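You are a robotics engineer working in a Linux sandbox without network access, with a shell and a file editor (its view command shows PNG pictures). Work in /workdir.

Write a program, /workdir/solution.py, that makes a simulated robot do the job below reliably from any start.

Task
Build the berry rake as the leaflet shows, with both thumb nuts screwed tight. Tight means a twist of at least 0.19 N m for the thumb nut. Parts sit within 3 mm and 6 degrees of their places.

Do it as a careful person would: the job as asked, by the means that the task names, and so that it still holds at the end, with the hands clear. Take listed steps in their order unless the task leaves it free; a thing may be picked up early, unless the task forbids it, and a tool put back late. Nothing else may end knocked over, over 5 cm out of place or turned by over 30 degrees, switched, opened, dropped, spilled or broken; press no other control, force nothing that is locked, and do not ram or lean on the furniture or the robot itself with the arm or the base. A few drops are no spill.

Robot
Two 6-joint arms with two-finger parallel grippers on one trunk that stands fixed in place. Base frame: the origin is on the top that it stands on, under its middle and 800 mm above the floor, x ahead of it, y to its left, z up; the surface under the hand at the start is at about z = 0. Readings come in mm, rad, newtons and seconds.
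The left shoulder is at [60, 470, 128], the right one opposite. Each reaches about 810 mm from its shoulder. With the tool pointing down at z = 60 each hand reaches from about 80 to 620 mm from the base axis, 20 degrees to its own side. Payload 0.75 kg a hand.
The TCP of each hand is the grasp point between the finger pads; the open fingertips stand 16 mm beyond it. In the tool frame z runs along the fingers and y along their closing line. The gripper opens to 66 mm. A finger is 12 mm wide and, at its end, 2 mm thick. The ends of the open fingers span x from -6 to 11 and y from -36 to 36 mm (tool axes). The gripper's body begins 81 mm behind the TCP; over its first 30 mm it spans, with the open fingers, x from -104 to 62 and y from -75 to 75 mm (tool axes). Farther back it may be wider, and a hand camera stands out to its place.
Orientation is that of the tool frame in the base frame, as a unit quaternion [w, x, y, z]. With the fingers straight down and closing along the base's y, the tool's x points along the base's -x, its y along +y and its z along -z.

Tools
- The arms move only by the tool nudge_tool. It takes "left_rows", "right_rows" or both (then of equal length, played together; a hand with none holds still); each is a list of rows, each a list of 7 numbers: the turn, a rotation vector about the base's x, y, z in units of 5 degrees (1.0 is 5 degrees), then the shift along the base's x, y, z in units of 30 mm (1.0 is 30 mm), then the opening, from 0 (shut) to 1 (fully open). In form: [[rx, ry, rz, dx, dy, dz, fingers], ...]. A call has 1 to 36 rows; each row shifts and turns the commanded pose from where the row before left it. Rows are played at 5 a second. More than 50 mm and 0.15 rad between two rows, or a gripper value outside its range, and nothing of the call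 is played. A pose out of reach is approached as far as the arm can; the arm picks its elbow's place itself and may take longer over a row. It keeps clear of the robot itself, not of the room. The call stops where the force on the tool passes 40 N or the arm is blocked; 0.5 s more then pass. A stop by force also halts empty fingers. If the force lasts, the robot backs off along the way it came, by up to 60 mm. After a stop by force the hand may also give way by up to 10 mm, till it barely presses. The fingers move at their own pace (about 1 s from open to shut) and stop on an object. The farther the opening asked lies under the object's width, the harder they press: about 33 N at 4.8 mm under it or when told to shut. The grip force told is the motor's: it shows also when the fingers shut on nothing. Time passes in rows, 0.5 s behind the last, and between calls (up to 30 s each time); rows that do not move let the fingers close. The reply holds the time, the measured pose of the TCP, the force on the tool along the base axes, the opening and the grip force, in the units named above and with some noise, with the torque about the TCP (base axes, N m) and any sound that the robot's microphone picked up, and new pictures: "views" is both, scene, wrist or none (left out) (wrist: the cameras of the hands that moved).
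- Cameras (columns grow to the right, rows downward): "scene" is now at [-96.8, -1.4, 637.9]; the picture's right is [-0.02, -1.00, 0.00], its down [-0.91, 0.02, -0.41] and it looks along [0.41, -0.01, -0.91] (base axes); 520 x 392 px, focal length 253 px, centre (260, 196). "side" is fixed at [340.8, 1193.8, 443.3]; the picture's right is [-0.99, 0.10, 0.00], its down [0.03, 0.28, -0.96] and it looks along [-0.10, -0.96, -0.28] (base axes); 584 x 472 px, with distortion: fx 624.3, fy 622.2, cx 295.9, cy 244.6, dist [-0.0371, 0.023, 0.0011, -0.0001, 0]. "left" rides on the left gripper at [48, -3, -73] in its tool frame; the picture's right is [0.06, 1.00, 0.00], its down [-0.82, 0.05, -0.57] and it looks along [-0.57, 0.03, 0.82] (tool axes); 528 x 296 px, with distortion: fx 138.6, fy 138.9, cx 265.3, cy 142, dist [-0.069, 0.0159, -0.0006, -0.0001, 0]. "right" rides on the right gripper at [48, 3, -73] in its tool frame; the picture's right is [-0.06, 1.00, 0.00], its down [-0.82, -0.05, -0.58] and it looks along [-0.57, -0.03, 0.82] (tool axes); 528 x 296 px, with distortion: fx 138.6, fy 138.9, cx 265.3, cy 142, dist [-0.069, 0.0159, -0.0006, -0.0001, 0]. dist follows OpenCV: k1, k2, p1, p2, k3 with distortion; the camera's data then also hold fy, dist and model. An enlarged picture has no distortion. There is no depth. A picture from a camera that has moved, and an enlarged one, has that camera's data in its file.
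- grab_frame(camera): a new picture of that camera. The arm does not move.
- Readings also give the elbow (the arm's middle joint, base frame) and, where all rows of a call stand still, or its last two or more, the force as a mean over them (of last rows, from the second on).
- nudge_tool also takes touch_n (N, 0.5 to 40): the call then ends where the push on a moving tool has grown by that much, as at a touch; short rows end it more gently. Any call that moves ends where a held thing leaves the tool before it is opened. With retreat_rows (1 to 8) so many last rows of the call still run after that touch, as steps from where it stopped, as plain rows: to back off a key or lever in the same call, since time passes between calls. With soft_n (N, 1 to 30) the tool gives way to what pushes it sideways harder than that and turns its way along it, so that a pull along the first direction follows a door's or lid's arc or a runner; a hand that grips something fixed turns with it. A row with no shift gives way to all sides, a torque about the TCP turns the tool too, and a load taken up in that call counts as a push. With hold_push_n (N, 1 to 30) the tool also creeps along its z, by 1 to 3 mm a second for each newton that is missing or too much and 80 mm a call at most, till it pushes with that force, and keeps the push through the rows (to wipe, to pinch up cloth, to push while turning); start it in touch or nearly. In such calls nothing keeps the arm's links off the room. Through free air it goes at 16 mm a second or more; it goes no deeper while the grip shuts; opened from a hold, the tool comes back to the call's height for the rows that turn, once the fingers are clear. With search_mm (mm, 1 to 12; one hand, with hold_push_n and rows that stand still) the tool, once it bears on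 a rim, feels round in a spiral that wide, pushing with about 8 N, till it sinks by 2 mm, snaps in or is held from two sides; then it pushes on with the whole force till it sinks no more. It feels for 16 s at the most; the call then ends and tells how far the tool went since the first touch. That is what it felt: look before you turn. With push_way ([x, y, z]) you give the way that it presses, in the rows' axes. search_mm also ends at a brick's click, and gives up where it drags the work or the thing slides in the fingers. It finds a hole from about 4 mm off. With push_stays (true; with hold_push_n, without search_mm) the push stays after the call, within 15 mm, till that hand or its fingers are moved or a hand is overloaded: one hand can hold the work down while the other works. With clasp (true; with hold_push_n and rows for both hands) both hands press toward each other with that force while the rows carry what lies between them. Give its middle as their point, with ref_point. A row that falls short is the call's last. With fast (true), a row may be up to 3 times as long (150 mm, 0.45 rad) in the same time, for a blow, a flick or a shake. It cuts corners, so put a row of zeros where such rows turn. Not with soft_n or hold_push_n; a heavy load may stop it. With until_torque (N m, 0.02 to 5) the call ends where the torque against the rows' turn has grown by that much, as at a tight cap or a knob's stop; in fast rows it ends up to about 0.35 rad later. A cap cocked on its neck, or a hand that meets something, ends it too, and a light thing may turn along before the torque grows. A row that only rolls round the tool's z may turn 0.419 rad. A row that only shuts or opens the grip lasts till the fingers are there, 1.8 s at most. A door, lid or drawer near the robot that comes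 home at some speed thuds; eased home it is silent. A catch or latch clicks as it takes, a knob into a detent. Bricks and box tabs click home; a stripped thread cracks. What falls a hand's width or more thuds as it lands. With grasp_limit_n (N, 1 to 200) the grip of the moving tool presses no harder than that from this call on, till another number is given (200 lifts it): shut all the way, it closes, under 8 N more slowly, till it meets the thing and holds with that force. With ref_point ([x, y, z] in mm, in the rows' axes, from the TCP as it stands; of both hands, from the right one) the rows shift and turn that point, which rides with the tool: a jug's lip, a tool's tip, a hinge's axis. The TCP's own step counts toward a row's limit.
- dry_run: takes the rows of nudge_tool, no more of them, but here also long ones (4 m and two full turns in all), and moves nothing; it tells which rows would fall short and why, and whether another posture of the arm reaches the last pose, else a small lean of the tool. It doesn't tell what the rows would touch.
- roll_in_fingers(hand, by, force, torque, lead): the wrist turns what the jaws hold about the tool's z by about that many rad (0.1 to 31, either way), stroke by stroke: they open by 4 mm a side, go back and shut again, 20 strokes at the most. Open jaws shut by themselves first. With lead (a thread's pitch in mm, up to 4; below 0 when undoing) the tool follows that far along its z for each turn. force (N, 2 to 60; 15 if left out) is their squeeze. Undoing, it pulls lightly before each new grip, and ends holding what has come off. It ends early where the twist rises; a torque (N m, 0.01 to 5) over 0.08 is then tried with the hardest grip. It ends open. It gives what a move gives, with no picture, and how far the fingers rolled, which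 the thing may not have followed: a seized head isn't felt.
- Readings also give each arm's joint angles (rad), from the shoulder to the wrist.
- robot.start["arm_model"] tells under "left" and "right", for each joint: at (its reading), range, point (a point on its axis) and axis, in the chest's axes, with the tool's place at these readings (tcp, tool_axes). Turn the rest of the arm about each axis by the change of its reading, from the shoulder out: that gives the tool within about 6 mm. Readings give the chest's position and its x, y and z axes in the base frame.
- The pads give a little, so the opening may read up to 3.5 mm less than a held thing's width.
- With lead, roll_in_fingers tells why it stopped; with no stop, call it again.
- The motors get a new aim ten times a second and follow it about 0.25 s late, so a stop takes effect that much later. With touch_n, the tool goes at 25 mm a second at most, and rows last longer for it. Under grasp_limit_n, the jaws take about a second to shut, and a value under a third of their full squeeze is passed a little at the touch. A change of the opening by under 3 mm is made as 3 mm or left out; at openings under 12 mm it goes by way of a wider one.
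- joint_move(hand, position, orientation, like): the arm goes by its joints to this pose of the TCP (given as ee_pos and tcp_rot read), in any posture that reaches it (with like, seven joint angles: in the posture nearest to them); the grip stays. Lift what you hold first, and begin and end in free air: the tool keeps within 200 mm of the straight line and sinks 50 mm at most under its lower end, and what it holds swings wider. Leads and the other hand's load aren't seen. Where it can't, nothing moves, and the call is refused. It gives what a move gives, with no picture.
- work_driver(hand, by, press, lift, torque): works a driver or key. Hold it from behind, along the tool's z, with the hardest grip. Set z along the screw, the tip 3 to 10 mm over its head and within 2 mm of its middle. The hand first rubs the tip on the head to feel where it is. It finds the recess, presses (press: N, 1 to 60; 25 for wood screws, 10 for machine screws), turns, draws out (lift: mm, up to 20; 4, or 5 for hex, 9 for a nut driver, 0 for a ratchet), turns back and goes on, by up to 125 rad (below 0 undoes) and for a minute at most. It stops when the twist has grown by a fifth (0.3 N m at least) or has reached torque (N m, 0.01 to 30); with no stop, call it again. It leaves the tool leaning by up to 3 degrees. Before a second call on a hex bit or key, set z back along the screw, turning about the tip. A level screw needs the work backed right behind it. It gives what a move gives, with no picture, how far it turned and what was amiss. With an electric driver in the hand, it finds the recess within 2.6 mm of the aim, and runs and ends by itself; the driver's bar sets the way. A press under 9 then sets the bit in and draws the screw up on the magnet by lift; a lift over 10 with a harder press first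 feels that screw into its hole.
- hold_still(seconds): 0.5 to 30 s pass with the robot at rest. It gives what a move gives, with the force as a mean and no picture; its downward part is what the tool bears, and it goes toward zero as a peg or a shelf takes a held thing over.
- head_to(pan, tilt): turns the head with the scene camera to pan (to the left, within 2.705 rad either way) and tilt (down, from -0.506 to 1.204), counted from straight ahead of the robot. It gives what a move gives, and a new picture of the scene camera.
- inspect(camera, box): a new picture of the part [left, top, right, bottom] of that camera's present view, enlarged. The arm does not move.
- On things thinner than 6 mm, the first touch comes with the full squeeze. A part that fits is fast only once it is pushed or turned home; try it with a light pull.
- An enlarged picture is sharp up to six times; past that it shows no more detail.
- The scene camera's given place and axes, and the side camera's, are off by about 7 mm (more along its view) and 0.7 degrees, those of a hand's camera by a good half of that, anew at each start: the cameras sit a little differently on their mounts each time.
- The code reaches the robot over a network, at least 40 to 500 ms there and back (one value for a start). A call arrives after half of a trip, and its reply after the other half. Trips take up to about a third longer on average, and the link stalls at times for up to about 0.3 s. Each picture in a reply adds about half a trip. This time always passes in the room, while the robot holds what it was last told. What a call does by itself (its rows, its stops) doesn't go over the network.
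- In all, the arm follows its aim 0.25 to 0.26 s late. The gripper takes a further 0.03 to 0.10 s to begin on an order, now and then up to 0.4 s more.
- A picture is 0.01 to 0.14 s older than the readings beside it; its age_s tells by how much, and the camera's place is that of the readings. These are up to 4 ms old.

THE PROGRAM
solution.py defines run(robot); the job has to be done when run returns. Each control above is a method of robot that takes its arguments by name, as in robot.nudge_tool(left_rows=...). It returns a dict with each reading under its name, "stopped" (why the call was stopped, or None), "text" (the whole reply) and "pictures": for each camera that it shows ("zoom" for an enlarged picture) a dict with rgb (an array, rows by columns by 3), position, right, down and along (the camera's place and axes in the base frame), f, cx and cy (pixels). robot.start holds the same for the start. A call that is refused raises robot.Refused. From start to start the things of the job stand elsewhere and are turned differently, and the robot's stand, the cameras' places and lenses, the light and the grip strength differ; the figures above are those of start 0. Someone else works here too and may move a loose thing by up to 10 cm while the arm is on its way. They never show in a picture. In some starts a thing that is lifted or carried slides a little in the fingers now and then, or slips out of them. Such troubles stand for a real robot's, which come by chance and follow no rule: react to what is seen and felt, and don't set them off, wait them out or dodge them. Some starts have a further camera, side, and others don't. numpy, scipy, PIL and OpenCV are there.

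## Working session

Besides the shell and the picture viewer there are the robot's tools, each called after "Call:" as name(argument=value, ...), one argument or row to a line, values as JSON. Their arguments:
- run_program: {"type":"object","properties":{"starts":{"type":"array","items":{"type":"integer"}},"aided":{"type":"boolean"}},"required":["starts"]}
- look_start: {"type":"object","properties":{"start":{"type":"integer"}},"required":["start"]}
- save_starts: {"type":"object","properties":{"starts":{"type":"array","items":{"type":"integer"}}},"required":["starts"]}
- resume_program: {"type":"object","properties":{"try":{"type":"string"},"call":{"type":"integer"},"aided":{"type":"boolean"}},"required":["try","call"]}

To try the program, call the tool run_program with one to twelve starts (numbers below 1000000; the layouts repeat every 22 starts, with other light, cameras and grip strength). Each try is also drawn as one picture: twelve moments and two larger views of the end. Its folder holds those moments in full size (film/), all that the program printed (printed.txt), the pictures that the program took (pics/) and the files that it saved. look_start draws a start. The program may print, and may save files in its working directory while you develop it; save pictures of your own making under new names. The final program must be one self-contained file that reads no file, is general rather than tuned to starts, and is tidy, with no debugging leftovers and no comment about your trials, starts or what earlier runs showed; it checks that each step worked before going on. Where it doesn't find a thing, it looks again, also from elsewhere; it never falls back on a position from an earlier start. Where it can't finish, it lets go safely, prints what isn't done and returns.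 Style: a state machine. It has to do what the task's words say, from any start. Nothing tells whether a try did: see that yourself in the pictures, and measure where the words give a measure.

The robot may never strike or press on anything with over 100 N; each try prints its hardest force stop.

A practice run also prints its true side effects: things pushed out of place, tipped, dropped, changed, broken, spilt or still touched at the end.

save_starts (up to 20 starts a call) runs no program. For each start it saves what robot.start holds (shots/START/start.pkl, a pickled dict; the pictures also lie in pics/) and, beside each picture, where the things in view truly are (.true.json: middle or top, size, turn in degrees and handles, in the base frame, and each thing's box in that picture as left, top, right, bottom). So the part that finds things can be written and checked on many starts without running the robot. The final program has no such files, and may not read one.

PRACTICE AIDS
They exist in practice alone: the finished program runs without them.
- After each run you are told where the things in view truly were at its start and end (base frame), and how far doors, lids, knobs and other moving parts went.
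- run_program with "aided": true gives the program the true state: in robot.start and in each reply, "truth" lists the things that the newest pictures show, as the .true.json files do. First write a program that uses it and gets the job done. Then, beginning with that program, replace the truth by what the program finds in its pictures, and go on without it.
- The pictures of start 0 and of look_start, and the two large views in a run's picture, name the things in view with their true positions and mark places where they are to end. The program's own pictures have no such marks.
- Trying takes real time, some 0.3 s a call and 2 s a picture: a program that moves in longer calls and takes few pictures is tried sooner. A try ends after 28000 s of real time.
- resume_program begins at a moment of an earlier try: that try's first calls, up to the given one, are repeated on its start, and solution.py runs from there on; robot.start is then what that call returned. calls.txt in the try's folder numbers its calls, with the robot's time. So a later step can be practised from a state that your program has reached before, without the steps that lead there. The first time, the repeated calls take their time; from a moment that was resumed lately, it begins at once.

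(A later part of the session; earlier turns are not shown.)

Call:
run_program(
  starts=[142,143,144,145,146,147,148,149,150,151,152,153],
)

```text
start 142: the program ran to its end; ended at 1557 s after 1004 calls; force stops 0; side effects: none; picture: runs/057_start142/film.png
truly, at the start (base frame, mm): steel comb middle [230.0, -9.0, 20.0], turned 96.0 degrees; red side middle [383.0, -15.0, 41.0], turned -90.0 degrees; red side middle [328.0, -15.0, 41.0], turned -90.0 degrees; blue gate middle [223.0, -405.0, 30.0], turned -90.0 degrees; top board middle [363.0, -427.0, 28.0], turned -90.0 degrees; rake handle middle [346.0, -555.0, 42.0], turned 0.0 degrees; thumb nut middle [254.0, 142.0, 8.0], turned -137.0 degrees; thumb nut middle [290.0, 79.0, 21.0], turned -175.0 degrees; rake body middle [330.0, -255.0, 62.0], turned -90.0 degrees; berry rake leaflet middle [525.0, -355.0, 133.0], turned -90.0 degrees; pouch top middle [519.0, 143.0, 127.0]; rake parts board middle [298.0, -255.0, 15.0], turned -90.0 degrees; mycorrhizae pouch middle [459.0, 178.0, 54.0], turned -121.0 degrees; ball of twine middle [326.0, 342.0, 35.0], turned -94.0 degrees; worm castings sack middle [643.0, 29.0, 106.0], turned -125.0 degrees; potting scoop middle [217.0, 327.0, 21.0], turned -83.0 degrees
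truly, at the end (base frame, mm): steel comb middle [246.0, -241.0, 30.0], turned -95.0 degrees; red side middle [298.0, -180.0, 51.0], turned -5.0 degrees; red side middle [287.0, -310.0, 51.0], turned -5.0 degrees; blue gate middle [303.0, -247.0, 60.0], turned 85.0 degrees; top board middle [325.0, -249.0, 84.0], turned -94.0 degrees; rake handle middle [340.0, -249.0, 118.0], turned -95.0 degrees; thumb nut middle [344.0, -200.0, 103.0], turned -10.0 degrees; thumb nut middle [335.0, -299.0, 102.0], turned 29.0 degrees; small spray bottle middle [270.0, -685.0, 112.0], turned 110.0 degrees; ball of twine middle [326.0, 342.0, 35.0], turned -94.0 degrees; potting scoop middle [217.0, 327.0, 21.0], turned -83.0 degrees; plant label middle [328.0, 435.0, 1.0], turned -90.0 degrees; measuring jug middle [475.0, 440.0, 73.0], turned 0.0 degrees; rake body middle [325.0, -248.0, 62.0], turned -95.0 degrees; rake parts board middle [298.0, -255.0, 15.0], turned -90.0 degrees; grow bag rim middle [129.0, 836.0, 193.0]
the comb sits 1.8 mm and 0.9 degrees off its place
the near side sits 1.0 mm and 0.4 degrees off its place
the far side sits 1.3 mm and 0.4 degrees off its place
pick: the right arm was stopped: stopped in row 7 (right hand): the held thing left the tool; the commanded pose is now the measured one
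the gate sits 1.3 mm and 3.4 degrees off its place
the top sits 0.4 mm and 0.3 degrees off its place
the handle sits 1.4 mm and 0.3 degrees off its place
the first nut sits 0.7 mm and 0.1 degrees off its place
the right nut is tight, 0.0 mm over its place
the second nut sits 0.7 mm and 0.1 degrees off its place
the left nut is tight, 0.4 mm over its place
the gate hangs 1.1 mm off the middle
the rake is built and both nuts are tight

start 143: the program ran to its end; ended at 1378 s after 1063 calls; force stops 0; side effects: none; picture: runs/057_start143/film.png
truly, at the start (base frame, mm): steel comb middle [263.0, -105.0, 20.0], turned -90.0 degrees; red side middle [383.0, -15.0, 41.0], turned -90.0 degrees; red side middle [328.0, -15.0, 41.0], turned -90.0 degrees; blue gate middle [223.0, -405.0, 30.0], turned -90.0 degrees; top board middle [363.0, -427.0, 28.0], turned -90.0 degrees; rake handle middle [346.0, -555.0, 42.0], turned 0.0 degrees; thumb nut middle [231.0, -208.0, 21.0], turned 135.0 degrees; thumb nut middle [144.0, -70.0, 8.0], turned -13.0 degrees; measuring jug middle [475.0, 440.0, 73.0], turned 0.0 degrees; berry rake leaflet middle [525.0, -355.0, 133.0], turned -90.0 degrees; plant label middle [328.0, 435.0, 1.0], turned -90.0 degrees; ball of twine middle [322.0, 341.0, 35.0], turned -95.0 degrees; small spray bottle trigger middle [280.0, -714.0, 180.0], turned to -0.0 degrees (shut 0.0, open 20.0); small spray bottle middle [270.0, -685.0, 112.0], turned 110.0 degrees; potting scoop middle [228.0, 422.0, 21.0], turned -90.0 degrees; dry leaf middle [426.0, 639.0, 2.0], turned -48.0 degrees
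truly, at the end (base frame, mm): steel comb middle [262.0, -241.0, 30.0], turned -92.0 degrees; red side middle [310.0, -177.0, 51.0], turned -2.0 degrees; red side middle [306.0, -308.0, 51.0], turned -2.0 degrees; blue gate middle [320.0, -243.0, 60.0], turned -92.0 degrees; top board middle [341.0, -243.0, 84.0], turned -92.0 degrees; rake handle middle [355.0, -244.0, 118.0], turned -92.0 degrees; thumb nut middle [353.0, -294.0, 102.0], turned -33.0 degrees; thumb nut middle [357.0, -194.0, 103.0], turned 80.0 degrees; potting scoop middle [228.0, 422.0, 21.0], turned -90.0 degrees; small spray bottle middle [270.0, -685.0, 112.0], turned 110.0 degrees; ball of twine middle [322.0, 341.0, 35.0], turned -95.0 degrees; plant label middle [328.0, 435.0, 1.0], turned -90.0 degrees; measuring jug middle [475.0, 440.0, 73.0], turned 0.0 degrees; rake parts board middle [298.0, -255.0, 15.0], turned -90.0 degrees; rake body middle [341.0, -244.0, 62.0], turned -92.0 degrees; berry rake leaflet middle [525.0, -355.0, 133.0], turned -90.0 degrees
truly, parts that move: small spray bottle trigger turns from 0 (shut) to 20 (open) degrees: -0 at the start, -0 to -0 on the way, -0 at the end
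fit: the right arm was stopped: stopped in row 4 (right hand): the held thing left the tool; the commanded pose is now the measured one
the comb sits 0.9 mm and 0.6 degrees off its place
the near side sits 1.6 mm and 0.7 degrees off its place
the far side sits 1.6 mm and 0.3 degrees off its place
the gate sits 0.7 mm and 0.3 degrees off its place
the top sits 0.8 mm and 0.4 degrees off its place
pick: the right arm was stopped: stopped in row 7 (right hand): the held thing left the tool; the commanded pose is now the measured one
the handle sits 0.5 mm and 0.2 degrees off its place
the first nut sits 0.8 mm and 0.1 degrees off its place
the right nut is tight, 0.2 mm over its place
the second nut sits 1.0 mm and 0.1 degrees off its place
the left nut is tight, 0.4 mm over its place
the gate hangs 0.3 mm off the middle
the rake is built and both nuts are tight

start 144: the program ran to its end; ended at 1453 s after 1144 calls; force stops 0; side effects: none; picture: runs/057_start144/film.png
truly, at the start (base frame, mm): steel comb middle [139.0, -89.0, 14.0], turned -7.0 degrees; red side middle [383.0, -15.0, 41.0], turned -90.0 degrees; red side middle [328.0, -15.0, 41.0], turned -90.0 degrees; blue gate middle [223.0, -405.0, 30.0], turned -90.0 degrees; top board middle [363.0, -427.0, 28.0], turned -90.0 degrees; rake handle middle [346.0, -555.0, 42.0], turned 0.0 degrees; thumb nut middle [316.0, 110.0, 8.0], turned 120.0 degrees; thumb nut middle [282.0, 5.0, 21.0], turned 144.0 degrees; measuring jug middle [475.0, 440.0, 73.0], turned 0.0 degrees; rake body middle [330.0, -255.0, 62.0], turned -90.0 degrees; plant label middle [328.0, 435.0, 1.0], turned -90.0 degrees; rake parts board middle [298.0, -255.0, 15.0], turned -90.0 degrees; berry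 rake leaflet middle [525.0, -355.0, 133.0], turned -90.0 degrees; ball of twine middle [320.0, 302.0, 35.0], turned -90.0 degrees; potting scoop middle [204.0, 309.0, 21.0], turned -78.0 degrees; small spray bottle trigger middle [280.0, -714.0, 180.0], turned to -0.0 degrees (shut 0.0, open 20.0)
truly, at the end (base frame, mm): steel comb middle [263.0, -223.0, 30.0], turned -99.0 degrees; red side middle [319.0, -166.0, 51.0], turned -9.0 degrees; red side middle [298.0, -295.0, 51.0], turned -9.0 degrees; blue gate middle [320.0, -233.0, 60.0], turned -99.0 degrees; top board middle [341.0, -235.0, 84.0], turned -99.0 degrees; rake handle middle [355.0, -239.0, 118.0], turned -99.0 degrees; thumb nut middle [363.0, -189.0, 103.0], turned 57.0 degrees; thumb nut middle [347.0, -288.0, 102.0], turned -95.0 degrees; small spray bottle trigger middle [280.0, -714.0, 180.0], turned to -0.0 degrees (shut 0.0, open 20.0); small spray bottle middle [270.0, -685.0, 112.0], turned 110.0 degrees; potting scoop middle [204.0, 309.0, 21.0], turned -78.0 degrees; ball of twine middle [320.0, 302.0, 35.0], turned -90.0 degrees; plant label middle [328.0, 435.0, 1.0], turned -90.0 degrees; measuring jug middle [475.0, 440.0, 73.0], turned 0.0 degrees; rake parts board middle [298.0, -255.0, 15.0], turned -90.0 degrees; rake body middle [341.0, -236.0, 62.0], turned -99.0 degrees
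truly, parts that move: small spray bottle trigger turns from 0 (shut) to 20 (open) degrees: -0 at the start, -0 to -0 on the way, -0 at the end
the comb sits 1.1 mm and 0.6 degrees off its place
the near side sits 0.6 mm and 0.3 degrees off its place
pick: the fingers did not get round the far side
the far side sits 0.8 mm and 0.3 degrees off its place
the gate sits 0.8 mm and 0.4 degrees off its place
the top sits 0.6 mm and 0.7 degrees off its place
the handle sits 0.9 mm and 0.1 degrees off its place
the first nut sits 0.8 mm and 0.1 degrees off its place
the right nut is tight, 0.2 mm over its place
the second nut sits 1.1 mm and 0.1 degrees off its place
the left nut is tight, 0.7 mm over its place
the gate hangs 0.4 mm off the middle
the rake is built and both nuts are tight

start 145: the program ran to its end; ended at 1204 s after 945 calls; force stops 0; side effects: none; picture: runs/057_start145/film.png
truly, at the start (base frame, mm): steel comb middle [237.0, -47.0, 20.0], turned -78.0 degrees; red side middle [383.0, 35.0, 41.0], turned -90.0 degrees; red side middle [328.0, 35.0, 41.0], turned -90.0 degrees; blue gate middle [223.0, -355.0, 30.0], turned -90.0 degrees; top board middle [363.0, -377.0, 28.0], turned -90.0 degrees; rake handle middle [346.0, -505.0, 42.0], turned 0.0 degrees; thumb nut middle [126.0, 56.0, 8.0], turned 107.0 degrees; thumb nut middle [274.0, 166.0, 8.0], turned -85.0 degrees; measuring jug middle [475.0, 490.0, 73.0], turned 0.0 degrees; ball of twine middle [335.0, 392.0, 35.0], turned -93.0 degrees; berry rake leaflet middle [525.0, -305.0, 133.0], turned -90.0 degrees; plant label middle [328.0, 485.0, 1.0], turned -90.0 degrees; rake body middle [330.0, -205.0, 62.0], turned -90.0 degrees; potting scoop middle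 [231.0, 465.0, 21.0], turned -89.0 degrees; rake parts board middle [298.0, -205.0, 15.0], turned -90.0 degrees; measuring spoon middle [510.0, 356.0, 4.0], turned -25.0 degrees
truly, at the end (base frame, mm): steel comb middle [247.0, -191.0, 30.0], turned -97.0 degrees; red side middle [300.0, -132.0, 51.0], turned -7.0 degrees; red side middle [284.0, -262.0, 51.0], turned -7.0 degrees; blue gate middle [304.0, -198.0, 60.0], turned -97.0 degrees; top board middle [324.0, -200.0, 84.0], turned -96.0 degrees; rake handle middle [339.0, -202.0, 118.0], turned -97.0 degrees; thumb nut middle [333.0, -252.0, 102.0], turned -119.0 degrees; thumb nut middle [345.0, -153.0, 103.0], turned -162.0 degrees; small spray bottle middle [270.0, -635.0, 112.0], turned 110.0 degrees; potting scoop middle [231.0, 465.0, 21.0], turned -89.0 degrees; ball of twine middle [335.0, 392.0, 35.0], turned -93.0 degrees; plant label middle [328.0, 485.0, 1.0], turned -90.0 degrees; measuring jug middle [475.0, 490.0, 73.0], turned 0.0 degrees; rake body middle [324.0, -201.0, 62.0], turned -97.0 degrees; rake parts board middle [298.0, -205.0, 15.0], turned -90.0 degrees; berry rake leaflet middle [525.0, -305.0, 133.0], turned -90.0 degrees
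the comb sits 0.7 mm and 0.3 degrees off its place
the near side sits 1.1 mm and 0.3 degrees off its place
the far side sits 0.3 mm and 0.5 degrees off its place
the gate sits 0.9 mm and 0.4 degrees off its place
the top sits 0.5 mm and 0.5 degrees off its place
the handle sits 0.4 mm and 0.2 degrees off its place
the first nut sits 0.8 mm and 0.1 degrees off its place
the right nut is tight, 0.1 mm over its place
the second nut sits 1.0 mm and 0.1 degrees off its place
the left nut is tight, 0.5 mm over its place
the gate hangs 0.2 mm off the middle
the rake is built and both nuts are tight

start 146: the program ran to its end; ended at 1329 s after 1111 calls; force stops 0; side effects: none; picture: runs/057_start146/film.png
truly, at the start (base frame, mm): steel comb middle [263.0, 95.0, 20.0], turned -90.0 degrees; red side middle [383.0, 185.0, 41.0], turned -90.0 degrees; red side middle [328.0, 185.0, 41.0], turned -90.0 degrees; blue gate middle [223.0, -205.0, 30.0], turned -90.0 degrees; top board middle [363.0, -227.0, 28.0], turned -90.0 degrees; rake handle middle [346.0, -355.0, 42.0], turned 0.0 degrees; thumb nut middle [289.0, 331.0, 8.0], turned 83.0 degrees; thumb nut middle [283.0, 208.0, 21.0], turned -34.0 degrees; pouch top middle [519.0, 343.0, 127.0]; rake body middle [330.0, -55.0, 62.0], turned -90.0 degrees; mycorrhizae pouch middle [459.0, 378.0, 54.0], turned -121.0 degrees; rake parts board middle [298.0, -55.0, 15.0], turned -90.0 degrees; berry rake leaflet middle [525.0, -155.0, 133.0], turned -90.0 degrees; worm castings sack middle [643.0, 229.0, 106.0], turned -125.0 degrees; ball of twine middle [315.0, 535.0, 35.0], turned -82.0 degrees; sack top middle [704.0, 205.0, 332.0]
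truly, at the end (base frame, mm): steel comb middle [247.0, -46.0, 30.0], turned -93.0 degrees; red side middle [296.0, 18.0, 51.0], turned -3.0 degrees; red side middle [289.0, -113.0, 51.0], turned -3.0 degrees; blue gate middle [303.0, -48.0, 60.0], turned -93.0 degrees; top board middle [325.0, -49.0, 84.0], turned -92.0 degrees; rake handle middle [340.0, -50.0, 118.0], turned -93.0 degrees; thumb nut middle [337.0, -100.0, 102.0], turned 12.0 degrees; thumb nut middle [342.0, -1.0, 103.0], turned 84.0 degrees; small spray bottle trigger middle [280.0, -514.0, 180.0], turned to -0.0 degrees (shut 0.0, open 20.0); small spray bottle middle [270.0, -485.0, 112.0], turned 110.0 degrees; ball of twine middle [315.0, 535.0, 35.0], turned -82.0 degrees; potting scoop middle [210.0, 648.0, 21.0], turned -95.0 degrees; mycorrhizae pouch middle [459.0, 378.0, 54.0], turned -121.0 degrees; plant label middle [328.0, 635.0, 1.0], turned -90.0 degrees; pouch top middle [519.0, 343.0, 127.0]; measuring jug middle [475.0, 640.0, 73.0], turned 0.0 degrees
truly, parts that move: small spray bottle trigger turns from 0 (shut) to 20 (open) degrees: -0 at the start, -0 to -0 on the way, -0 at the end
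the comb sits 1.1 mm and 0.3 degrees off its place
the near side sits 1.2 mm and 0.5 degrees off its place
the near side sits 0.4 mm and 0.4 degrees off its place
the far side sits 0.8 mm and 0.5 degrees off its place
the gate sits 0.6 mm and 0.3 degrees off its place
the top sits 0.9 mm and 0.4 degrees off its place
the handle sits 0.4 mm and 0.2 degrees off its place
the first nut sits 0.7 mm and 0.2 degrees off its place
the right nut is tight, -0.2 mm over its place
the second nut sits 0.9 mm and 0.2 degrees off its place
the left nut is tight, 0.3 mm over its place
the gate hangs 0.0 mm off the middle
the rake is built and both nuts are tight

start 147: the program ran to its end; ended at 1714 s after 1166 calls; force stops 0; side effects: none; picture: runs/057_start147/film.png
truly, at the start (base frame, mm): steel comb middle [180.0, 136.0, 20.0], turned -97.0 degrees; red side middle [383.0, 185.0, 41.0], turned -90.0 degrees; red side middle [328.0, 185.0, 41.0], turned -90.0 degrees; blue gate middle [223.0, -205.0, 30.0], turned -90.0 degrees; top board middle [363.0, -227.0, 28.0], turned -90.0 degrees; rake handle middle [346.0, -355.0, 42.0], turned 0.0 degrees; thumb nut middle [263.0, 188.0, 21.0], turned 102.0 degrees; thumb nut middle [296.0, 335.0, 8.0], turned 147.0 degrees; rake body middle [330.0, -55.0, 62.0], turned -90.0 degrees; rake parts board middle [298.0, -55.0, 15.0], turned -90.0 degrees; berry rake leaflet middle [525.0, -155.0, 133.0], turned -90.0 degrees; pouch top middle [519.0, 343.0, 127.0]; mycorrhizae pouch middle [459.0, 378.0, 54.0], turned -121.0 degrees; worm castings sack middle [643.0, 229.0, 106.0], turned -125.0 degrees; sack top middle [704.0, 205.0, 332.0]; ball of twine middle [314.0, 517.0, 35.0], turned -81.0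 degrees
truly, at the end (base frame, mm): steel comb middle [252.0, -50.0, 30.0], turned -90.0 degrees; red side middle [300.0, 16.0, 51.0], turned 0.0 degrees; red side middle [298.0, -115.0, 51.0], turned 0.0 degrees; blue gate middle [311.0, -49.0, 60.0], turned -90.0 degrees; top board middle [331.0, -50.0, 84.0], turned -90.0 degrees; rake handle middle [346.0, -50.0, 118.0], turned -90.0 degrees; thumb nut middle [346.0, -100.0, 102.0], turned 125.0 degrees; thumb nut middle [346.0, 0.0, 103.0], turned 163.0 degrees; small spray bottle trigger middle [280.0, -514.0, 180.0], turned to -0.0 degrees (shut 0.0, open 20.0); small spray bottle middle [270.0, -485.0, 112.0], turned 110.0 degrees; ball of twine middle [314.0, 517.0, 35.0], turned -81.0 degrees; potting scoop middle [209.0, 620.0, 21.0], turned -88.0 degrees; plant label middle [324.0, 628.0, 1.0], turned -93.0 degrees; mycorrhizae pouch middle [459.0, 378.0, 54.0], turned -121.0 degrees; pouch top middle [519.0, 343.0, 127.0]; measuring jug middle [475.0, 640.0, 73.0], turned 0.0 degrees
truly, parts that move: small spray bottle trigger turns from 0 (shut) to 20 (open) degrees: -0 at the start, -0 to -0 on the way, -0 at the end
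the comb sits 1.1 mm and 0.6 degrees off its place
the near side sits 0.7 mm and 0.5 degrees off its place
the near side sits 0.5 mm and 0.3 degrees off its place
the far side sits 0.7 mm and 0.3 degrees off its place
the gate sits 1.4 mm and 0.4 degrees off its place
the top sits 0.9 mm and 0.1 degrees off its place
the handle sits 0.9 mm and 0.5 degrees off its place
the first nut sits 0.7 mm and 0.3 degrees off its place
the right nut is tight, 0.0 mm over its place
pick: the second nut is not where it was
the second nut sits 1.3 mm and 0.2 degrees off its place
the left nut is tight, 0.7 mm over its place
the gate hangs 1.3 mm off the middle
the rake is built and both nuts are tight

start 148: the program ran to its end; ended at 1396 s after 919 calls; force stops 0; side effects: none; picture: runs/057_start148/film.png
truly, at the start (base frame, mm): steel comb middle [263.0, -105.0, 20.0], turned -90.0 degrees; red side middle [383.0, -15.0, 41.0], turned -90.0 degrees; red side middle [328.0, -15.0, 41.0], turned -90.0 degrees; blue gate middle [223.0, -405.0, 30.0], turned -90.0 degrees; top board middle [363.0, -427.0, 28.0], turned -90.0 degrees; rake handle middle [346.0, -555.0, 42.0], turned 0.0 degrees; thumb nut middle [175.0, -82.0, 10.0], turned -19.0 degrees; thumb nut middle [271.0, -16.0, 21.0], turned 47.0 degrees; measuring jug middle [475.0, 440.0, 73.0], turned 0.0 degrees; plant label middle [328.0, 435.0, 1.0], turned -90.0 degrees; ball of twine middle [316.0, 347.0, 35.0], turned -96.0 degrees; berry rake leaflet middle [525.0, -355.0, 133.0], turned -90.0 degrees; rake body middle [331.0, -255.0, 62.0], turned -90.0 degrees; small spray bottle trigger middle [280.0, -714.0, 180.0], turned to -0.0 degrees (shut 0.0, open 20.0); dry leaf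 middle [426.0, 639.0, 2.0], turned -48.0 degrees; small spray bottle middle [270.0, -685.0, 112.0], turned 110.0 degrees
truly, at the end (base frame, mm): steel comb middle [248.0, -245.0, 30.0], turned -94.0 degrees; red side middle [299.0, -183.0, 51.0], turned -4.0 degrees; red side middle [289.0, -314.0, 51.0], turned -4.0 degrees; blue gate middle [305.0, -249.0, 60.0], turned -94.0 degrees; top board middle [326.0, -251.0, 84.0], turned -94.0 degrees; rake handle middle [341.0, -251.0, 118.0], turned -94.0 degrees; thumb nut middle [344.0, -202.0, 103.0], turned -127.0 degrees; thumb nut middle [337.0, -302.0, 102.0], turned -175.0 degrees; small spray bottle middle [270.0, -685.0, 112.0], turned 110.0 degrees; potting scoop middle [220.0, 346.0, 21.0], turned -91.0 degrees; ball of twine middle [316.0, 347.0, 35.0], turned -96.0 degrees; plant label middle [328.0, 435.0, 1.0], turned -90.0 degrees; measuring jug middle [475.0, 440.0, 73.0], turned 0.0 degrees; rake body middle [326.0, -251.0, 62.0], turned -94.0 degrees; rake parts board middle [298.0, -255.0, 15.0], turned -90.0 degrees; grow bag rim middle [129.0, 836.0, 193.0]
truly, parts that move: small spray bottle trigger turns from 0 (shut) to 20 (open) degrees: -0 at the start, -0 to -0 on the way, -0 at the end
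the comb sits 1.2 mm and 0.5 degrees off its place
the near side sits 0.5 mm and 0.3 degrees off its place
the far side sits 1.2 mm and 0.7 degrees off its place
the gate sits 0.9 mm and 0.2 degrees off its place
the top sits 0.7 mm and 0.3 degrees off its place
the handle sits 0.8 mm and 0.1 degrees off its place
the second nut sits 0.7 mm and 0.1 degrees off its place
the right nut is tight, 0.2 mm over its place
the first nut sits 0.8 mm and 0.1 degrees off its place
the left nut is tight, 0.4 mm over its place
the gate hangs 0.3 mm off the middle
the rake is built and both nuts are tight

start 149: the program ran to its end; ended at 1521 s after 1074 calls; force stops 0; side effects: none; picture: runs/057_start149/film.png
truly, at the start (base frame, mm): steel comb middle [143.0, 119.0, 18.0], turned 155.0 degrees; red side middle [383.0, 85.0, 41.0], turned -90.0 degrees; red side middle [328.0, 85.0, 41.0], turned -90.0 degrees; blue gate middle [223.0, -305.0, 30.0], turned -90.0 degrees; top board middle [363.0, -327.0, 28.0], turned -90.0 degrees; rake handle middle [346.0, -455.0, 42.0], turned 0.0 degrees; thumb nut middle [252.0, -21.0, 21.0], turned 108.0 degrees; thumb nut middle [246.0, 241.0, 8.0], turned -180.0 degrees; pouch top middle [519.0, 243.0, 127.0]; rake body middle [330.0, -155.0, 62.0], turned -90.0 degrees; mycorrhizae pouch middle [459.0, 278.0, 54.0], turned -121.0 degrees; rake parts board middle [298.0, -155.0, 15.0], turned -90.0 degrees; berry rake leaflet middle [525.0, -255.0, 133.0], turned -90.0 degrees; worm castings sack middle [643.0, 129.0, 106.0], turned -125.0 degrees; sack top middle [704.0, 105.0, 332.0]; small spray bottle middle [270.0, -585.0, 112.0], turned 110.0 degrees
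truly, at the end (base frame, mm): steel comb middle [259.0, -135.0, 30.0], turned -98.0 degrees; red side middle [313.0, -76.0, 51.0], turned -7.0 degrees; red side middle [297.0, -205.0, 51.0], turned -7.0 degrees; blue gate middle [316.0, -142.0, 60.0], turned -97.0 degrees; top board middle [337.0, -145.0, 84.0], turned -97.0 degrees; rake handle middle [351.0, -146.0, 118.0], turned -97.0 degrees; thumb nut middle [345.0, -196.0, 102.0], turned -93.0 degrees; thumb nut middle [358.0, -97.0, 103.0], turned -73.0 degrees; small spray bottle middle [270.0, -585.0, 112.0], turned 110.0 degrees; ball of twine middle [324.0, 426.0, 35.0], turned -90.0 degrees; potting scoop middle [225.0, 405.0, 21.0], turned -91.0 degrees; plant label middle [328.0, 535.0, 1.0], turned -90.0 degrees; measuring jug middle [475.0, 540.0, 73.0], turned 0.0 degrees; mycorrhizae pouch middle [459.0, 278.0, 54.0], turned -121.0 degrees; pouch top middle [519.0, 243.0, 127.0]; berry rake leaflet middle [525.0, -255.0, 133.0], turned -90.0 degrees
pick: the comb is not where it was
the comb sits 0.9 mm and 1.0 degrees off its place
the near side sits 0.3 mm and 0.5 degrees off its place
the far side sits 0.7 mm and 0.4 degrees off its place
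the gate sits 0.8 mm and 0.3 degrees off its place
the top sits 0.9 mm and 0.3 degrees off its place
fit: the right arm was stopped: stopped in row 3 (right hand): the held thing left the tool; the commanded pose is now the measured one
the handle sits 0.8 mm and 0.5 degrees off its place
the first nut sits 0.9 mm and 0.2 degrees off its place
the right nut is tight, -0.1 mm over its place
the second nut sits 0.9 mm and 0.4 degrees off its place
the left nut is tight, 0.3 mm over its place
the gate hangs 0.2 mm off the middle
the rake is built and both nuts are tight

start 150: the program ran to its end; ended at 1321 s after 1066 calls; force stops 0; side effects: none; picture: runs/057_start150/film.png
truly, at the start (base frame, mm): steel comb middle [263.0, -5.0, 20.0], turned -90.0 degrees; red side middle [383.0, 85.0, 41.0], turned -90.0 degrees; red side middle [328.0, 85.0, 41.0], turned -90.0 degrees; blue gate middle [223.0, -305.0, 30.0], turned -90.0 degrees; top board middle [363.0, -327.0, 28.0], turned -90.0 degrees; rake handle middle [346.0, -455.0, 42.0], turned 0.0 degrees; thumb nut middle [282.0, 169.0, 21.0], turned 74.0 degrees; thumb nut middle [243.0, 117.0, 21.0], turned -107.0 degrees; rake body middle [330.0, -155.0, 62.0], turned -90.0 degrees; pouch top middle [519.0, 243.0, 127.0]; rake parts board middle [298.0, -155.0, 15.0], turned -90.0 degrees; mycorrhizae pouch middle [459.0, 278.0, 54.0], turned -121.0 degrees; berry rake leaflet middle [525.0, -255.0, 133.0], turned -90.0 degrees; worm castings sack middle [643.0, 129.0, 106.0], turned -125.0 degrees; ball of twine middle [327.0, 435.0, 35.0], turned -88.0 degrees; sack top middle [704.0, 105.0, 332.0]
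truly, at the end (base frame, mm): steel comb middle [253.0, -139.0, 30.0], turned -94.0 degrees; red side middle [304.0, -77.0, 51.0], turned -4.0 degrees; red side middle [294.0, -208.0, 51.0], turned -4.0 degrees; blue gate middle [310.0, -142.0, 60.0], turned -94.0 degrees; top board middle [331.0, -144.0, 84.0], turned -93.0 degrees; rake handle middle [346.0, -146.0, 118.0], turned -93.0 degrees; thumb nut middle [342.0, -196.0, 102.0], turned 92.0 degrees; thumb nut middle [349.0, -96.0, 103.0], turned 97.0 degrees; small spray bottle trigger middle [280.0, -614.0, 180.0], turned to -0.0 degrees (shut 0.0, open 20.0); small spray bottle middle [270.0, -585.0, 112.0], turned 110.0 degrees; potting scoop middle [216.0, 515.0, 21.0], turned -87.0 degrees; ball of twine middle [327.0, 435.0, 35.0], turned -88.0 degrees; plant label middle [328.0, 535.0, 1.0], turned -90.0 degrees; measuring jug middle [475.0, 540.0, 73.0], turned 0.0 degrees; mycorrhizae pouch middle [459.0, 278.0, 54.0], turned -121.0 degrees; pouch top middle [519.0, 243.0, 127.0]
truly, parts that move: small spray bottle trigger turns from 0 (shut) to 20 (open) degrees: -0 at the start, -0 to -0 on the way, -0 at the end
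the comb sits 0.9 mm and 0.3 degrees off its place
the near side sits 0.4 mm and 0.5 degrees off its place
the far side sits 1.3 mm and 0.6 degrees off its place
the gate sits 1.3 mm and 0.4 degrees off its place
the top sits 0.9 mm and 0.3 degrees off its place
the handle sits 0.6 mm and 0.3 degrees off its place
the first nut sits 0.9 mm and 0.1 degrees off its place
the right nut is tight, 0.3 mm over its place
pick: the second nut is not where it was
the second nut sits 1.4 mm and 0.1 degrees off its place
the left nut is tight, 0.7 mm over its place
the gate hangs 0.9 mm off the middle
the rake is built and both nuts are tight

start 151: the program ran to its end; ended at 1436 s after 963 calls; force stops 0; side effects: none; picture: runs/057_start151/film.png
truly, at the start (base frame, mm): steel comb middle [263.0, -105.0, 20.0], turned -90.0 degrees; red side middle [383.0, -15.0, 41.0], turned -90.0 degrees; red side middle [328.0, -15.0, 41.0], turned -90.0 degrees; blue gate middle [223.0, -405.0, 30.0], turned -90.0 degrees; top board middle [363.0, -427.0, 28.0], turned -90.0 degrees; rake handle middle [346.0, -555.0, 42.0], turned 0.0 degrees; thumb nut middle [302.0, 136.0, 8.0], turned 45.0 degrees; thumb nut middle [293.0, 0.0, 21.0], turned -62.0 degrees; measuring jug middle [475.0, 440.0, 73.0], turned 0.0 degrees; berry rake leaflet middle [525.0, -355.0, 133.0], turned -90.0 degrees; plant label middle [328.0, 435.0, 1.0], turned -90.0 degrees; ball of twine middle [321.0, 335.0, 35.0], turned -89.0 degrees; rake body middle [330.0, -255.0, 62.0], turned -90.0 degrees; potting scoop middle [220.0, 407.0, 21.0], turned -95.0 degrees; dry leaf middle [426.0, 639.0, 2.0], turned -48.0 degrees; rake parts board middle [298.0, -255.0, 15.0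], turned -90.0 degrees
truly, at the end (base frame, mm): steel comb middle [251.0, -241.0, 30.0], turned -95.0 degrees; red side middle [302.0, -180.0, 51.0], turned -5.0 degrees; red side middle [290.0, -310.0, 51.0], turned -5.0 degrees; blue gate middle [308.0, -246.0, 60.0], turned -95.0 degrees; top board middle [329.0, -247.0, 84.0], turned -95.0 degrees; rake handle middle [344.0, -249.0, 118.0], turned -95.0 degrees; thumb nut middle [348.0, -200.0, 103.0], turned 142.0 degrees; thumb nut middle [339.0, -299.0, 102.0], turned 42.0 degrees; potting scoop middle [220.0, 407.0, 21.0], turned -95.0 degrees; small spray bottle middle [270.0, -685.0, 112.0], turned 110.0 degrees; ball of twine middle [321.0, 335.0, 35.0], turned -89.0 degrees; plant label middle [328.0, 435.0, 1.0], turned -90.0 degrees; measuring jug middle [475.0, 440.0, 73.0], turned 0.0 degrees; rake body middle [329.0, -248.0, 62.0], turned -95.0 degrees; rake parts board middle [298.0, -255.0, 15.0], turned -90.0 degrees; grow bag rim middle [129.0, 836.0, 193.0]
truly, parts that move: small spray bottle trigger turns from 0 (shut) to 20 (open) degrees: -0 at the start, -0 to -0 on the way, -0 at the end
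the comb sits 1.2 mm and 0.3 degrees off its place
the near side sits 0.5 mm and 0.2 degrees off its place
the far side sits 1.2 mm and 0.5 degrees off its place
the gate sits 2.0 mm and 1.5 degrees off its place
verify: the gate is not home
the gate sits 1.9 mm and 0.5 degrees off its place
the top sits 0.3 mm and 0.4 degrees off its place
the handle sits 0.4 mm and 0.4 degrees off its place
the first nut sits 0.7 mm and 0.3 degrees off its place
the right nut is tight, 0.2 mm over its place
the second nut sits 1.0 mm and 0.1 degrees off its place
the left nut is tight, 0.2 mm over its place
the gate hangs 1.8 mm off the middle
the gate hangs 0.2 mm off the middle
the rake is built and both nuts are tight

start 152: the program ran to its end; ended at 1179 s after 980 calls; force stops 0; side effects: none; picture: runs/057_start152/film.png
truly, at the start (base frame, mm): steel comb middle [263.0, -5.0, 20.0], turned -90.0 degrees; red side middle [383.0, 85.0, 41.0], turned -90.0 degrees; red side middle [328.0, 85.0, 41.0], turned -90.0 degrees; blue gate middle [223.0, -305.0, 30.0], turned -90.0 degrees; top board middle [363.0, -327.0, 28.0], turned -90.0 degrees; rake handle middle [346.0, -455.0, 42.0], turned 0.0 degrees; thumb nut middle [138.0, 60.0, 8.0], turned 107.0 degrees; thumb nut middle [220.0, 127.0, 21.0], turned 93.0 degrees; pouch top middle [519.0, 243.0, 127.0]; rake body middle [330.0, -155.0, 62.0], turned -90.0 degrees; mycorrhizae pouch middle [459.0, 278.0, 54.0], turned -121.0 degrees; berry rake leaflet middle [525.0, -255.0, 133.0], turned -90.0 degrees; rake parts board middle [298.0, -155.0, 15.0], turned -90.0 degrees; worm castings sack middle [643.0, 129.0, 106.0], turned -125.0 degrees; small spray bottle trigger middle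 [280.0, -614.0, 180.0], turned to -0.0 degrees (shut 0.0, open 20.0); small spray bottle middle [270.0, -585.0, 112.0], turned 110.0 degrees
truly, at the end (base frame, mm): steel comb middle [255.0, -139.0, 30.0], turned -93.0 degrees; red side middle [304.0, -77.0, 51.0], turned -3.0 degrees; red side middle [297.0, -207.0, 51.0], turned -3.0 degrees; blue gate middle [312.0, -143.0, 60.0], turned -93.0 degrees; top board middle [333.0, -143.0, 84.0], turned -93.0 degrees; rake handle middle [348.0, -145.0, 118.0], turned -93.0 degrees; thumb nut middle [345.0, -195.0, 102.0], turned -174.0 degrees; thumb nut middle [351.0, -95.0, 103.0], turned 55.0 degrees; small spray bottle middle [270.0, -585.0, 112.0], turned 110.0 degrees; ball of twine middle [322.0, 441.0, 35.0], turned -86.0 degrees; potting scoop middle [224.0, 548.0, 21.0], turned -86.0 degrees; plant label middle [328.0, 535.0, 1.0], turned -90.0 degrees; measuring jug middle [475.0, 540.0, 73.0], turned 0.0 degrees; mycorrhizae pouch middle [459.0, 278.0, 54.0], turned -121.0 degrees; pouch top middle [519.0, 243.0, 127.0]; berry rake leaflet middle [525.0, -255.0, 133.0], turned -90.0 degrees
truly, parts that move: small spray bottle trigger turns from 0 (shut) to 20 (open) degrees: -0 at the start, -0 to -0 on the way, -0 at the end
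the comb sits 1.5 mm and 0.8 degrees off its place
the near side sits 0.4 mm and 0.3 degrees off its place
the far side sits 0.5 mm and 0.2 degrees off its place
the gate sits 0.5 mm and 0.2 degrees off its place
the top sits 0.5 mm and 0.4 degrees off its place
the handle sits 1.2 mm and 0.2 degrees off its place
the first nut sits 0.9 mm and 0.1 degrees off its place
the right nut is tight, 0.3 mm over its place
the second nut sits 0.9 mm and 0.1 degrees off its place
the left nut is tight, 0.6 mm over its place
the gate hangs 0.5 mm off the middle
the rake is built and both nuts are tight

start 153: the program ran to its end; ended at 1333 s after 918 calls; force stops 0; side effects: none; picture: runs/057_start153/film.png
truly, at the start (base frame, mm): steel comb middle [263.0, -105.0, 20.0], turned -90.0 degrees; red side middle [383.0, -15.0, 41.0], turned -90.0 degrees; red side middle [328.0, -15.0, 41.0], turned -90.0 degrees; blue gate middle [223.0, -405.0, 30.0], turned -90.0 degrees; top board middle [363.0, -427.0, 28.0], turned -90.0 degrees; rake handle middle [346.0, -555.0, 42.0], turned 0.0 degrees; thumb nut middle [268.0, 17.0, 21.0], turned -141.0 degrees; thumb nut middle [208.0, -2.0, 21.0], turned -11.0 degrees; measuring jug middle [475.0, 440.0, 73.0], turned 0.0 degrees; plant label middle [328.0, 435.0, 1.0], turned -90.0 degrees; ball of twine middle [332.0, 348.0, 35.0], turned -96.0 degrees; dry leaf middle [426.0, 639.0, 2.0], turned -48.0 degrees; measuring spoon middle [510.0, 306.0, 4.0], turned -25.0 degrees; potting scoop middle [214.0, 326.0, 21.0], turned -79.0 degrees; mycorrhizae pouch middle [459.0, 178.0, 54.0], turned -121.0 degrees; berry rake leaflet middle [525.0, -355.0, 133.0], turned -90.0 degrees
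truly, at the end (base frame, mm): steel comb middle [252.0, -248.0, 30.0], turned -95.0 degrees; red side middle [303.0, -186.0, 51.0], turned -5.0 degrees; red side middle [292.0, -316.0, 51.0], turned -5.0 degrees; blue gate middle [308.0, -252.0, 60.0], turned -95.0 degrees; top board middle [330.0, -253.0, 84.0], turned -95.0 degrees; rake handle middle [345.0, -255.0, 118.0], turned -94.0 degrees; thumb nut middle [340.0, -305.0, 102.0], turned 123.0 degrees; thumb nut middle [349.0, -205.0, 103.0], turned 108.0 degrees; small spray bottle middle [270.0, -685.0, 112.0], turned 110.0 degrees; potting scoop middle [214.0, 326.0, 21.0], turned -79.0 degrees; ball of twine middle [332.0, 348.0, 35.0], turned -96.0 degrees; plant label middle [328.0, 435.0, 1.0], turned -90.0 degrees; measuring jug middle [475.0, 440.0, 73.0], turned 0.0 degrees; rake body middle [330.0, -254.0, 62.0], turned -95.0 degrees; rake parts board middle [298.0, -255.0, 15.0], turned -90.0 degrees; berry rake leaflet middle [525.0, -355.0, 133.0], turned -90.0 degrees
truly, parts that move: small spray bottle trigger turns from 0 (shut) to 20 (open) degrees: -0 at the start, -0 to -0 on the way, -0 at the end
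the comb sits 1.2 mm and 0.4 degrees off its place
the near side sits 0.7 mm and 0.4 degrees off its place
the far side sits 0.9 mm and 0.1 degrees off its place
the gate sits 0.9 mm and 0.4 degrees off its place
the top sits 0.8 mm and 0.2 degrees off its place
the handle sits 0.6 mm and 0.4 degrees off its place
the second nut sits 0.7 mm and 0.2 degrees off its place
the right nut is tight, 0.1 mm over its place
the first nut sits 1.1 mm and 0.2 degrees off its place
the left nut is tight, 0.3 mm over its place
the gate hangs 0.1 mm off the middle
the rake is built and both nuts are tight
```

```bash
cd /workdir && cat tools/gate.py; cat > /tmp/g057.txt <<'E'
142 246 -241 298 -180 287 -310 303 -247 325 -249 340 -249 344 -200 335 -299
143 262 -241 310 -177 306 -308 320 -243 341 -243 355 -244 357 -194 353 -294
144 263 -223 319 -166 298 -295 320 -233 341 -235 355 -239 363 -189 347 -288
145 247 -191 300 -132 284 -262 304 -198 324 -200 339 -202 345 -153 333 -252
146 247 -46 296 18 289 -113 303 -48 325 -49 340 -50 342 -1 337 -100
147 252 -50 300 16 298 -115 311 -49 331 -50 346 -50 346 0 346 -100
148 248 -245 299 -183 289 -314 305 -249 326 -251 341 -251 344 -202 337 -302
149 259 -135 313 -76 297 -205 316 -142 337 -145 351 -146 358 -97 345 -196
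150 253 -139 304 -77 294 -208 310 -142 331 -144 346 -146 349 -96 342 -196
151 251 -241 302 -180 290 -310 308 -246 329 -247 344 -249 348 -200 339 -299
152 255 -139 304 -77 297 -207 312 -143 333 -143 348 -145 351 -95 345 -195
153 252 -248 303 -186 292 -316 308 -252 330 -253 345 -255 349 -205 340 -305
E
python3 tools/gate.py /tmp/g057.txt; cmp solution.py runs/057_start153/solution.py && echo same
```

```text
import numpy as np,sys
# comb, left side, right side, gate, top, handle, left nut, right nut
M=np.array([(-78.5,0),(-32.5,65.5),(-32.5,-65.5),(-21.5,0),(-.5,0),(14.5,0),(14.5,50),(14.5,-50)]);M=M[:,0]+1j*M[:,1]
R=[]
for l in open(sys.argv[1]):
    n,*v=l.split(); P=np.array(v,float).reshape(-1,2);P=P[:,0]+1j*P[:,1];k=[0,1,2,6,7]
    r=np.sum((P[k]-P[k].mean())*np.conj(M[k]-M[k].mean()));r/=abs(r)
    e=(P-P[k].mean())/r+M[k].mean()-M;R.append(e)
    print(n,'gate %.1f %.1f'%(e[3].real,e[3].imag),'worst other %.1f'%np.abs(np.delete(e,3)).max())
R=np.array(R);print(R.mean(0).round(1),R.imag.std(0).round(2),R.real.std(0).round(2))
142 gate -0.3 -0.9 worst other 1.2
143 gate 1.0 -0.1 worst other 1.2
144 gate 0.7 -0.5 worst other 1.2
145 gate 0.8 0.3 worst other 0.7
146 gate -0.6 0.4 worst other 0.7
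147 gate 1.2 0.8 worst other 1.0
148 gate 0.2 0.3 worst other 1.0
149 gate 0.2 0.0 worst other 0.7
150 gate 0.1 1.3 worst other 0.9
151 gate 0.6 0.2 worst other 1.3
152 gate 0.2 -0.3 worst other 0.9
153 gate -0.6 0.1 worst other 1.0
[-0. -0.1j -0.1-0.j  -0.1+0.2j  0.3+0.1j  0.4+0.4j  0.3+0.2j  0.1-0.1j
  0.1-0.j ] [0.31 0.25 0.27 0.56 0.62 0.41 0.25 0.2 ] [0.36 0.34 0.24 0.57 0.3  0.33 0.28 0.25]
same
```

View /workdir/runs/057_start151/film.png

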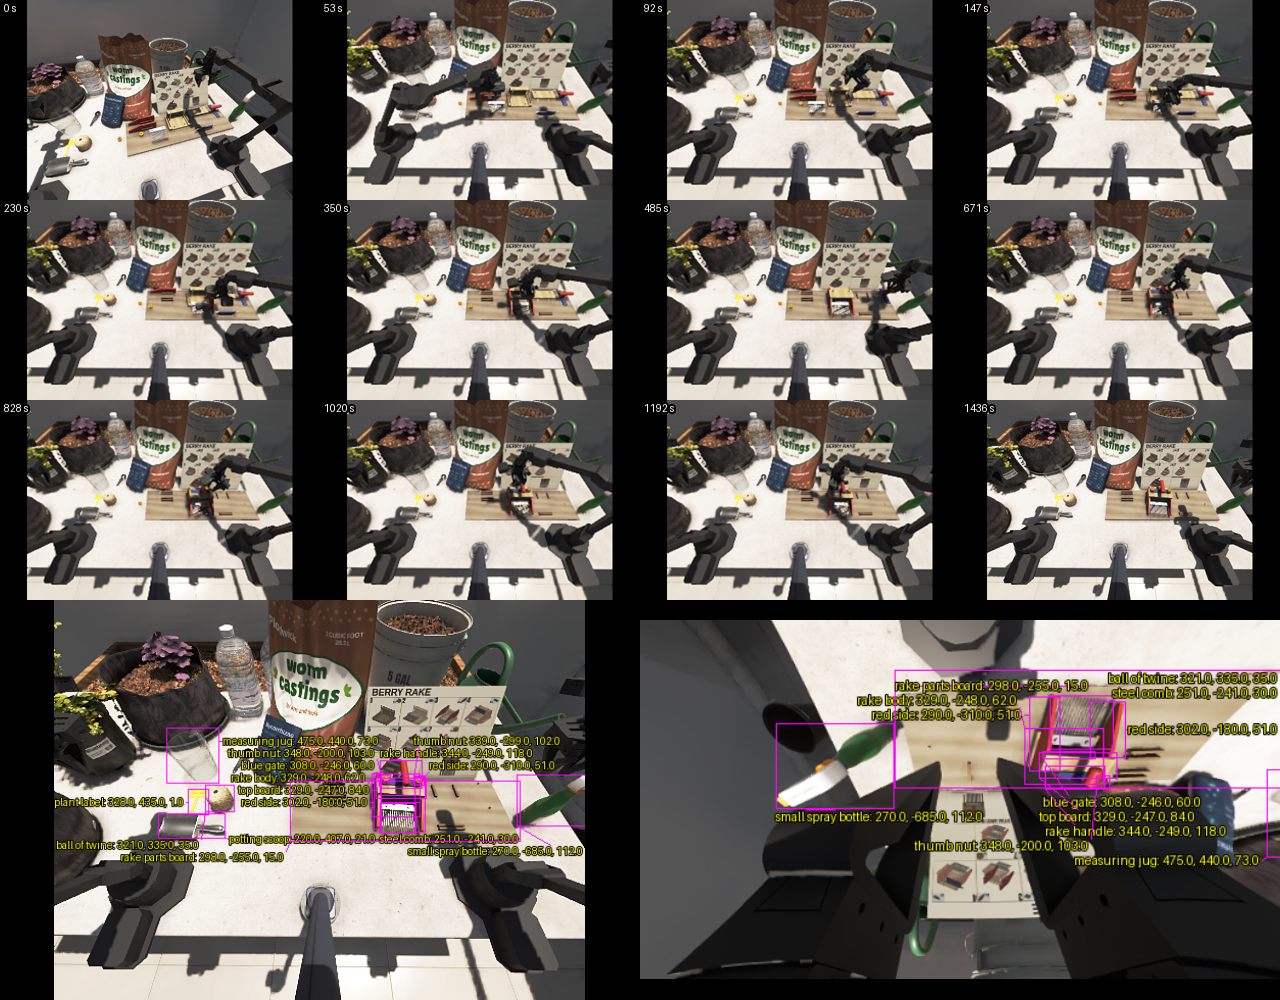

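```bash
cd /workdir && grep -nE "open\(|pickle|truth|import os|import sys|time\.sleep|TODO|debug" solution.py; grep -n "#" solution.py | grep -v "# ----" | cut -c1-150; grep -n "print(" solution.py | cut -c1-140
```

```text
493:# Every part has its z up and its x toward the rake's back, as it sits in the finished rake.
563:# Half turns that leave a part looking much the same; only the tines, the pins or the holes tell.
569:# Where the board's holders present their parts, in the board's frame.
576:# Where the leaflet puts the parts, in the body's frame.
616:# The rail, the camera, the housing behind and the wrist, each with the step of its lattice.
644:# Fingertips that reach under a part let it go from a little way up: the gap.
645:# The lie is how the part is turned for the pinch.
723:    colours: tuple              # its materials; it is sought by the first
725:    marks: list                 # the points that have to meet their counterparts
726:    entry: float                # height over the seat at which they do
727:    play: float                 # how far off they may then be
728:    rests: list                 # the ways it can lie, as turns about x and y
729:    turns: tuple = (0,)         # turns about z that leave it the same
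730:    peek: float = 0.0           # how far in front of its seat it is held so as not to hide the studs
731:    proud: float = 0.0          # height over the seat at which it comes to rest
732:    spin: float = 0.0           # how far it may be turned about its z without that showing from afar
733:    rescues: list = ()          # pinches that lift it, for the other hand or a better place, when it has fallen over
761:        self.T = None           # where it was last seen
762:        self.seat = None        # its pose in the body's frame, once it is fitted there
764:        self.leads = []         # where to look first once it is missed
765:        self.doubtful = False   # whether it may be the other way round than T says
777:    # The head's mast, with the room round its foot that the robot keeps the hands out of.
782:        self.other_hand = []    # its shapes, while the hands are near each other
906:    BLOCKED = 9.0               # mm by which the aim runs ahead of a tool that has met something
907:    LONGEST_LAG = 42.0          # more than sag and pressing ever put between the aim and the tool
908:    # Calibration: joint zeros, sag of three joints, shift of the foot, twist of the camera's mount.
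911:    # The room round its own foot that the robot keeps the hand out of.
937:            # A hand that hangs about straight down has been told exactly that.
1449:# The seat tells that the goal is in the rake; with no goal, the part is lifted for the other hand to take.
1688:    # Views of the board for calibration, in the board's frame: x, y, z, yaw, lean.
1698:        self.free = None            # the arm's bias before it began to press
1699:        self.vain_presses = 0       # how often in a row the held part has not come square
2329:    PATIENCE = 11               # setbacks that one step may meet with
2330:    # Places to look down from, in the board's frame: x, y and the tool's yaw.
2349:                print('%s: %s' % (state.name.lower(), trouble))
2428:        print('the %s sits %.1f mm and %.1f degrees off its place' % (part.name, distance, turn))
2570:        print('the %s is %s, %.1f mm over its place' % (self.step.name, 'tight' if nut.tight else 'down', off[5]))
2591:        print('the gate hangs %.1f mm off the middle' % abs(off))
2639:                    print('give_up: %s' % trouble)
2641:        print('not done: ' + (', '.join(left) or 'the last check of the nuts and the gate'))
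2656:            print('not done: the full torque on the ' + ' and the '.join(unsure))
2658:            print('the rake is built and both nuts are tight')
```

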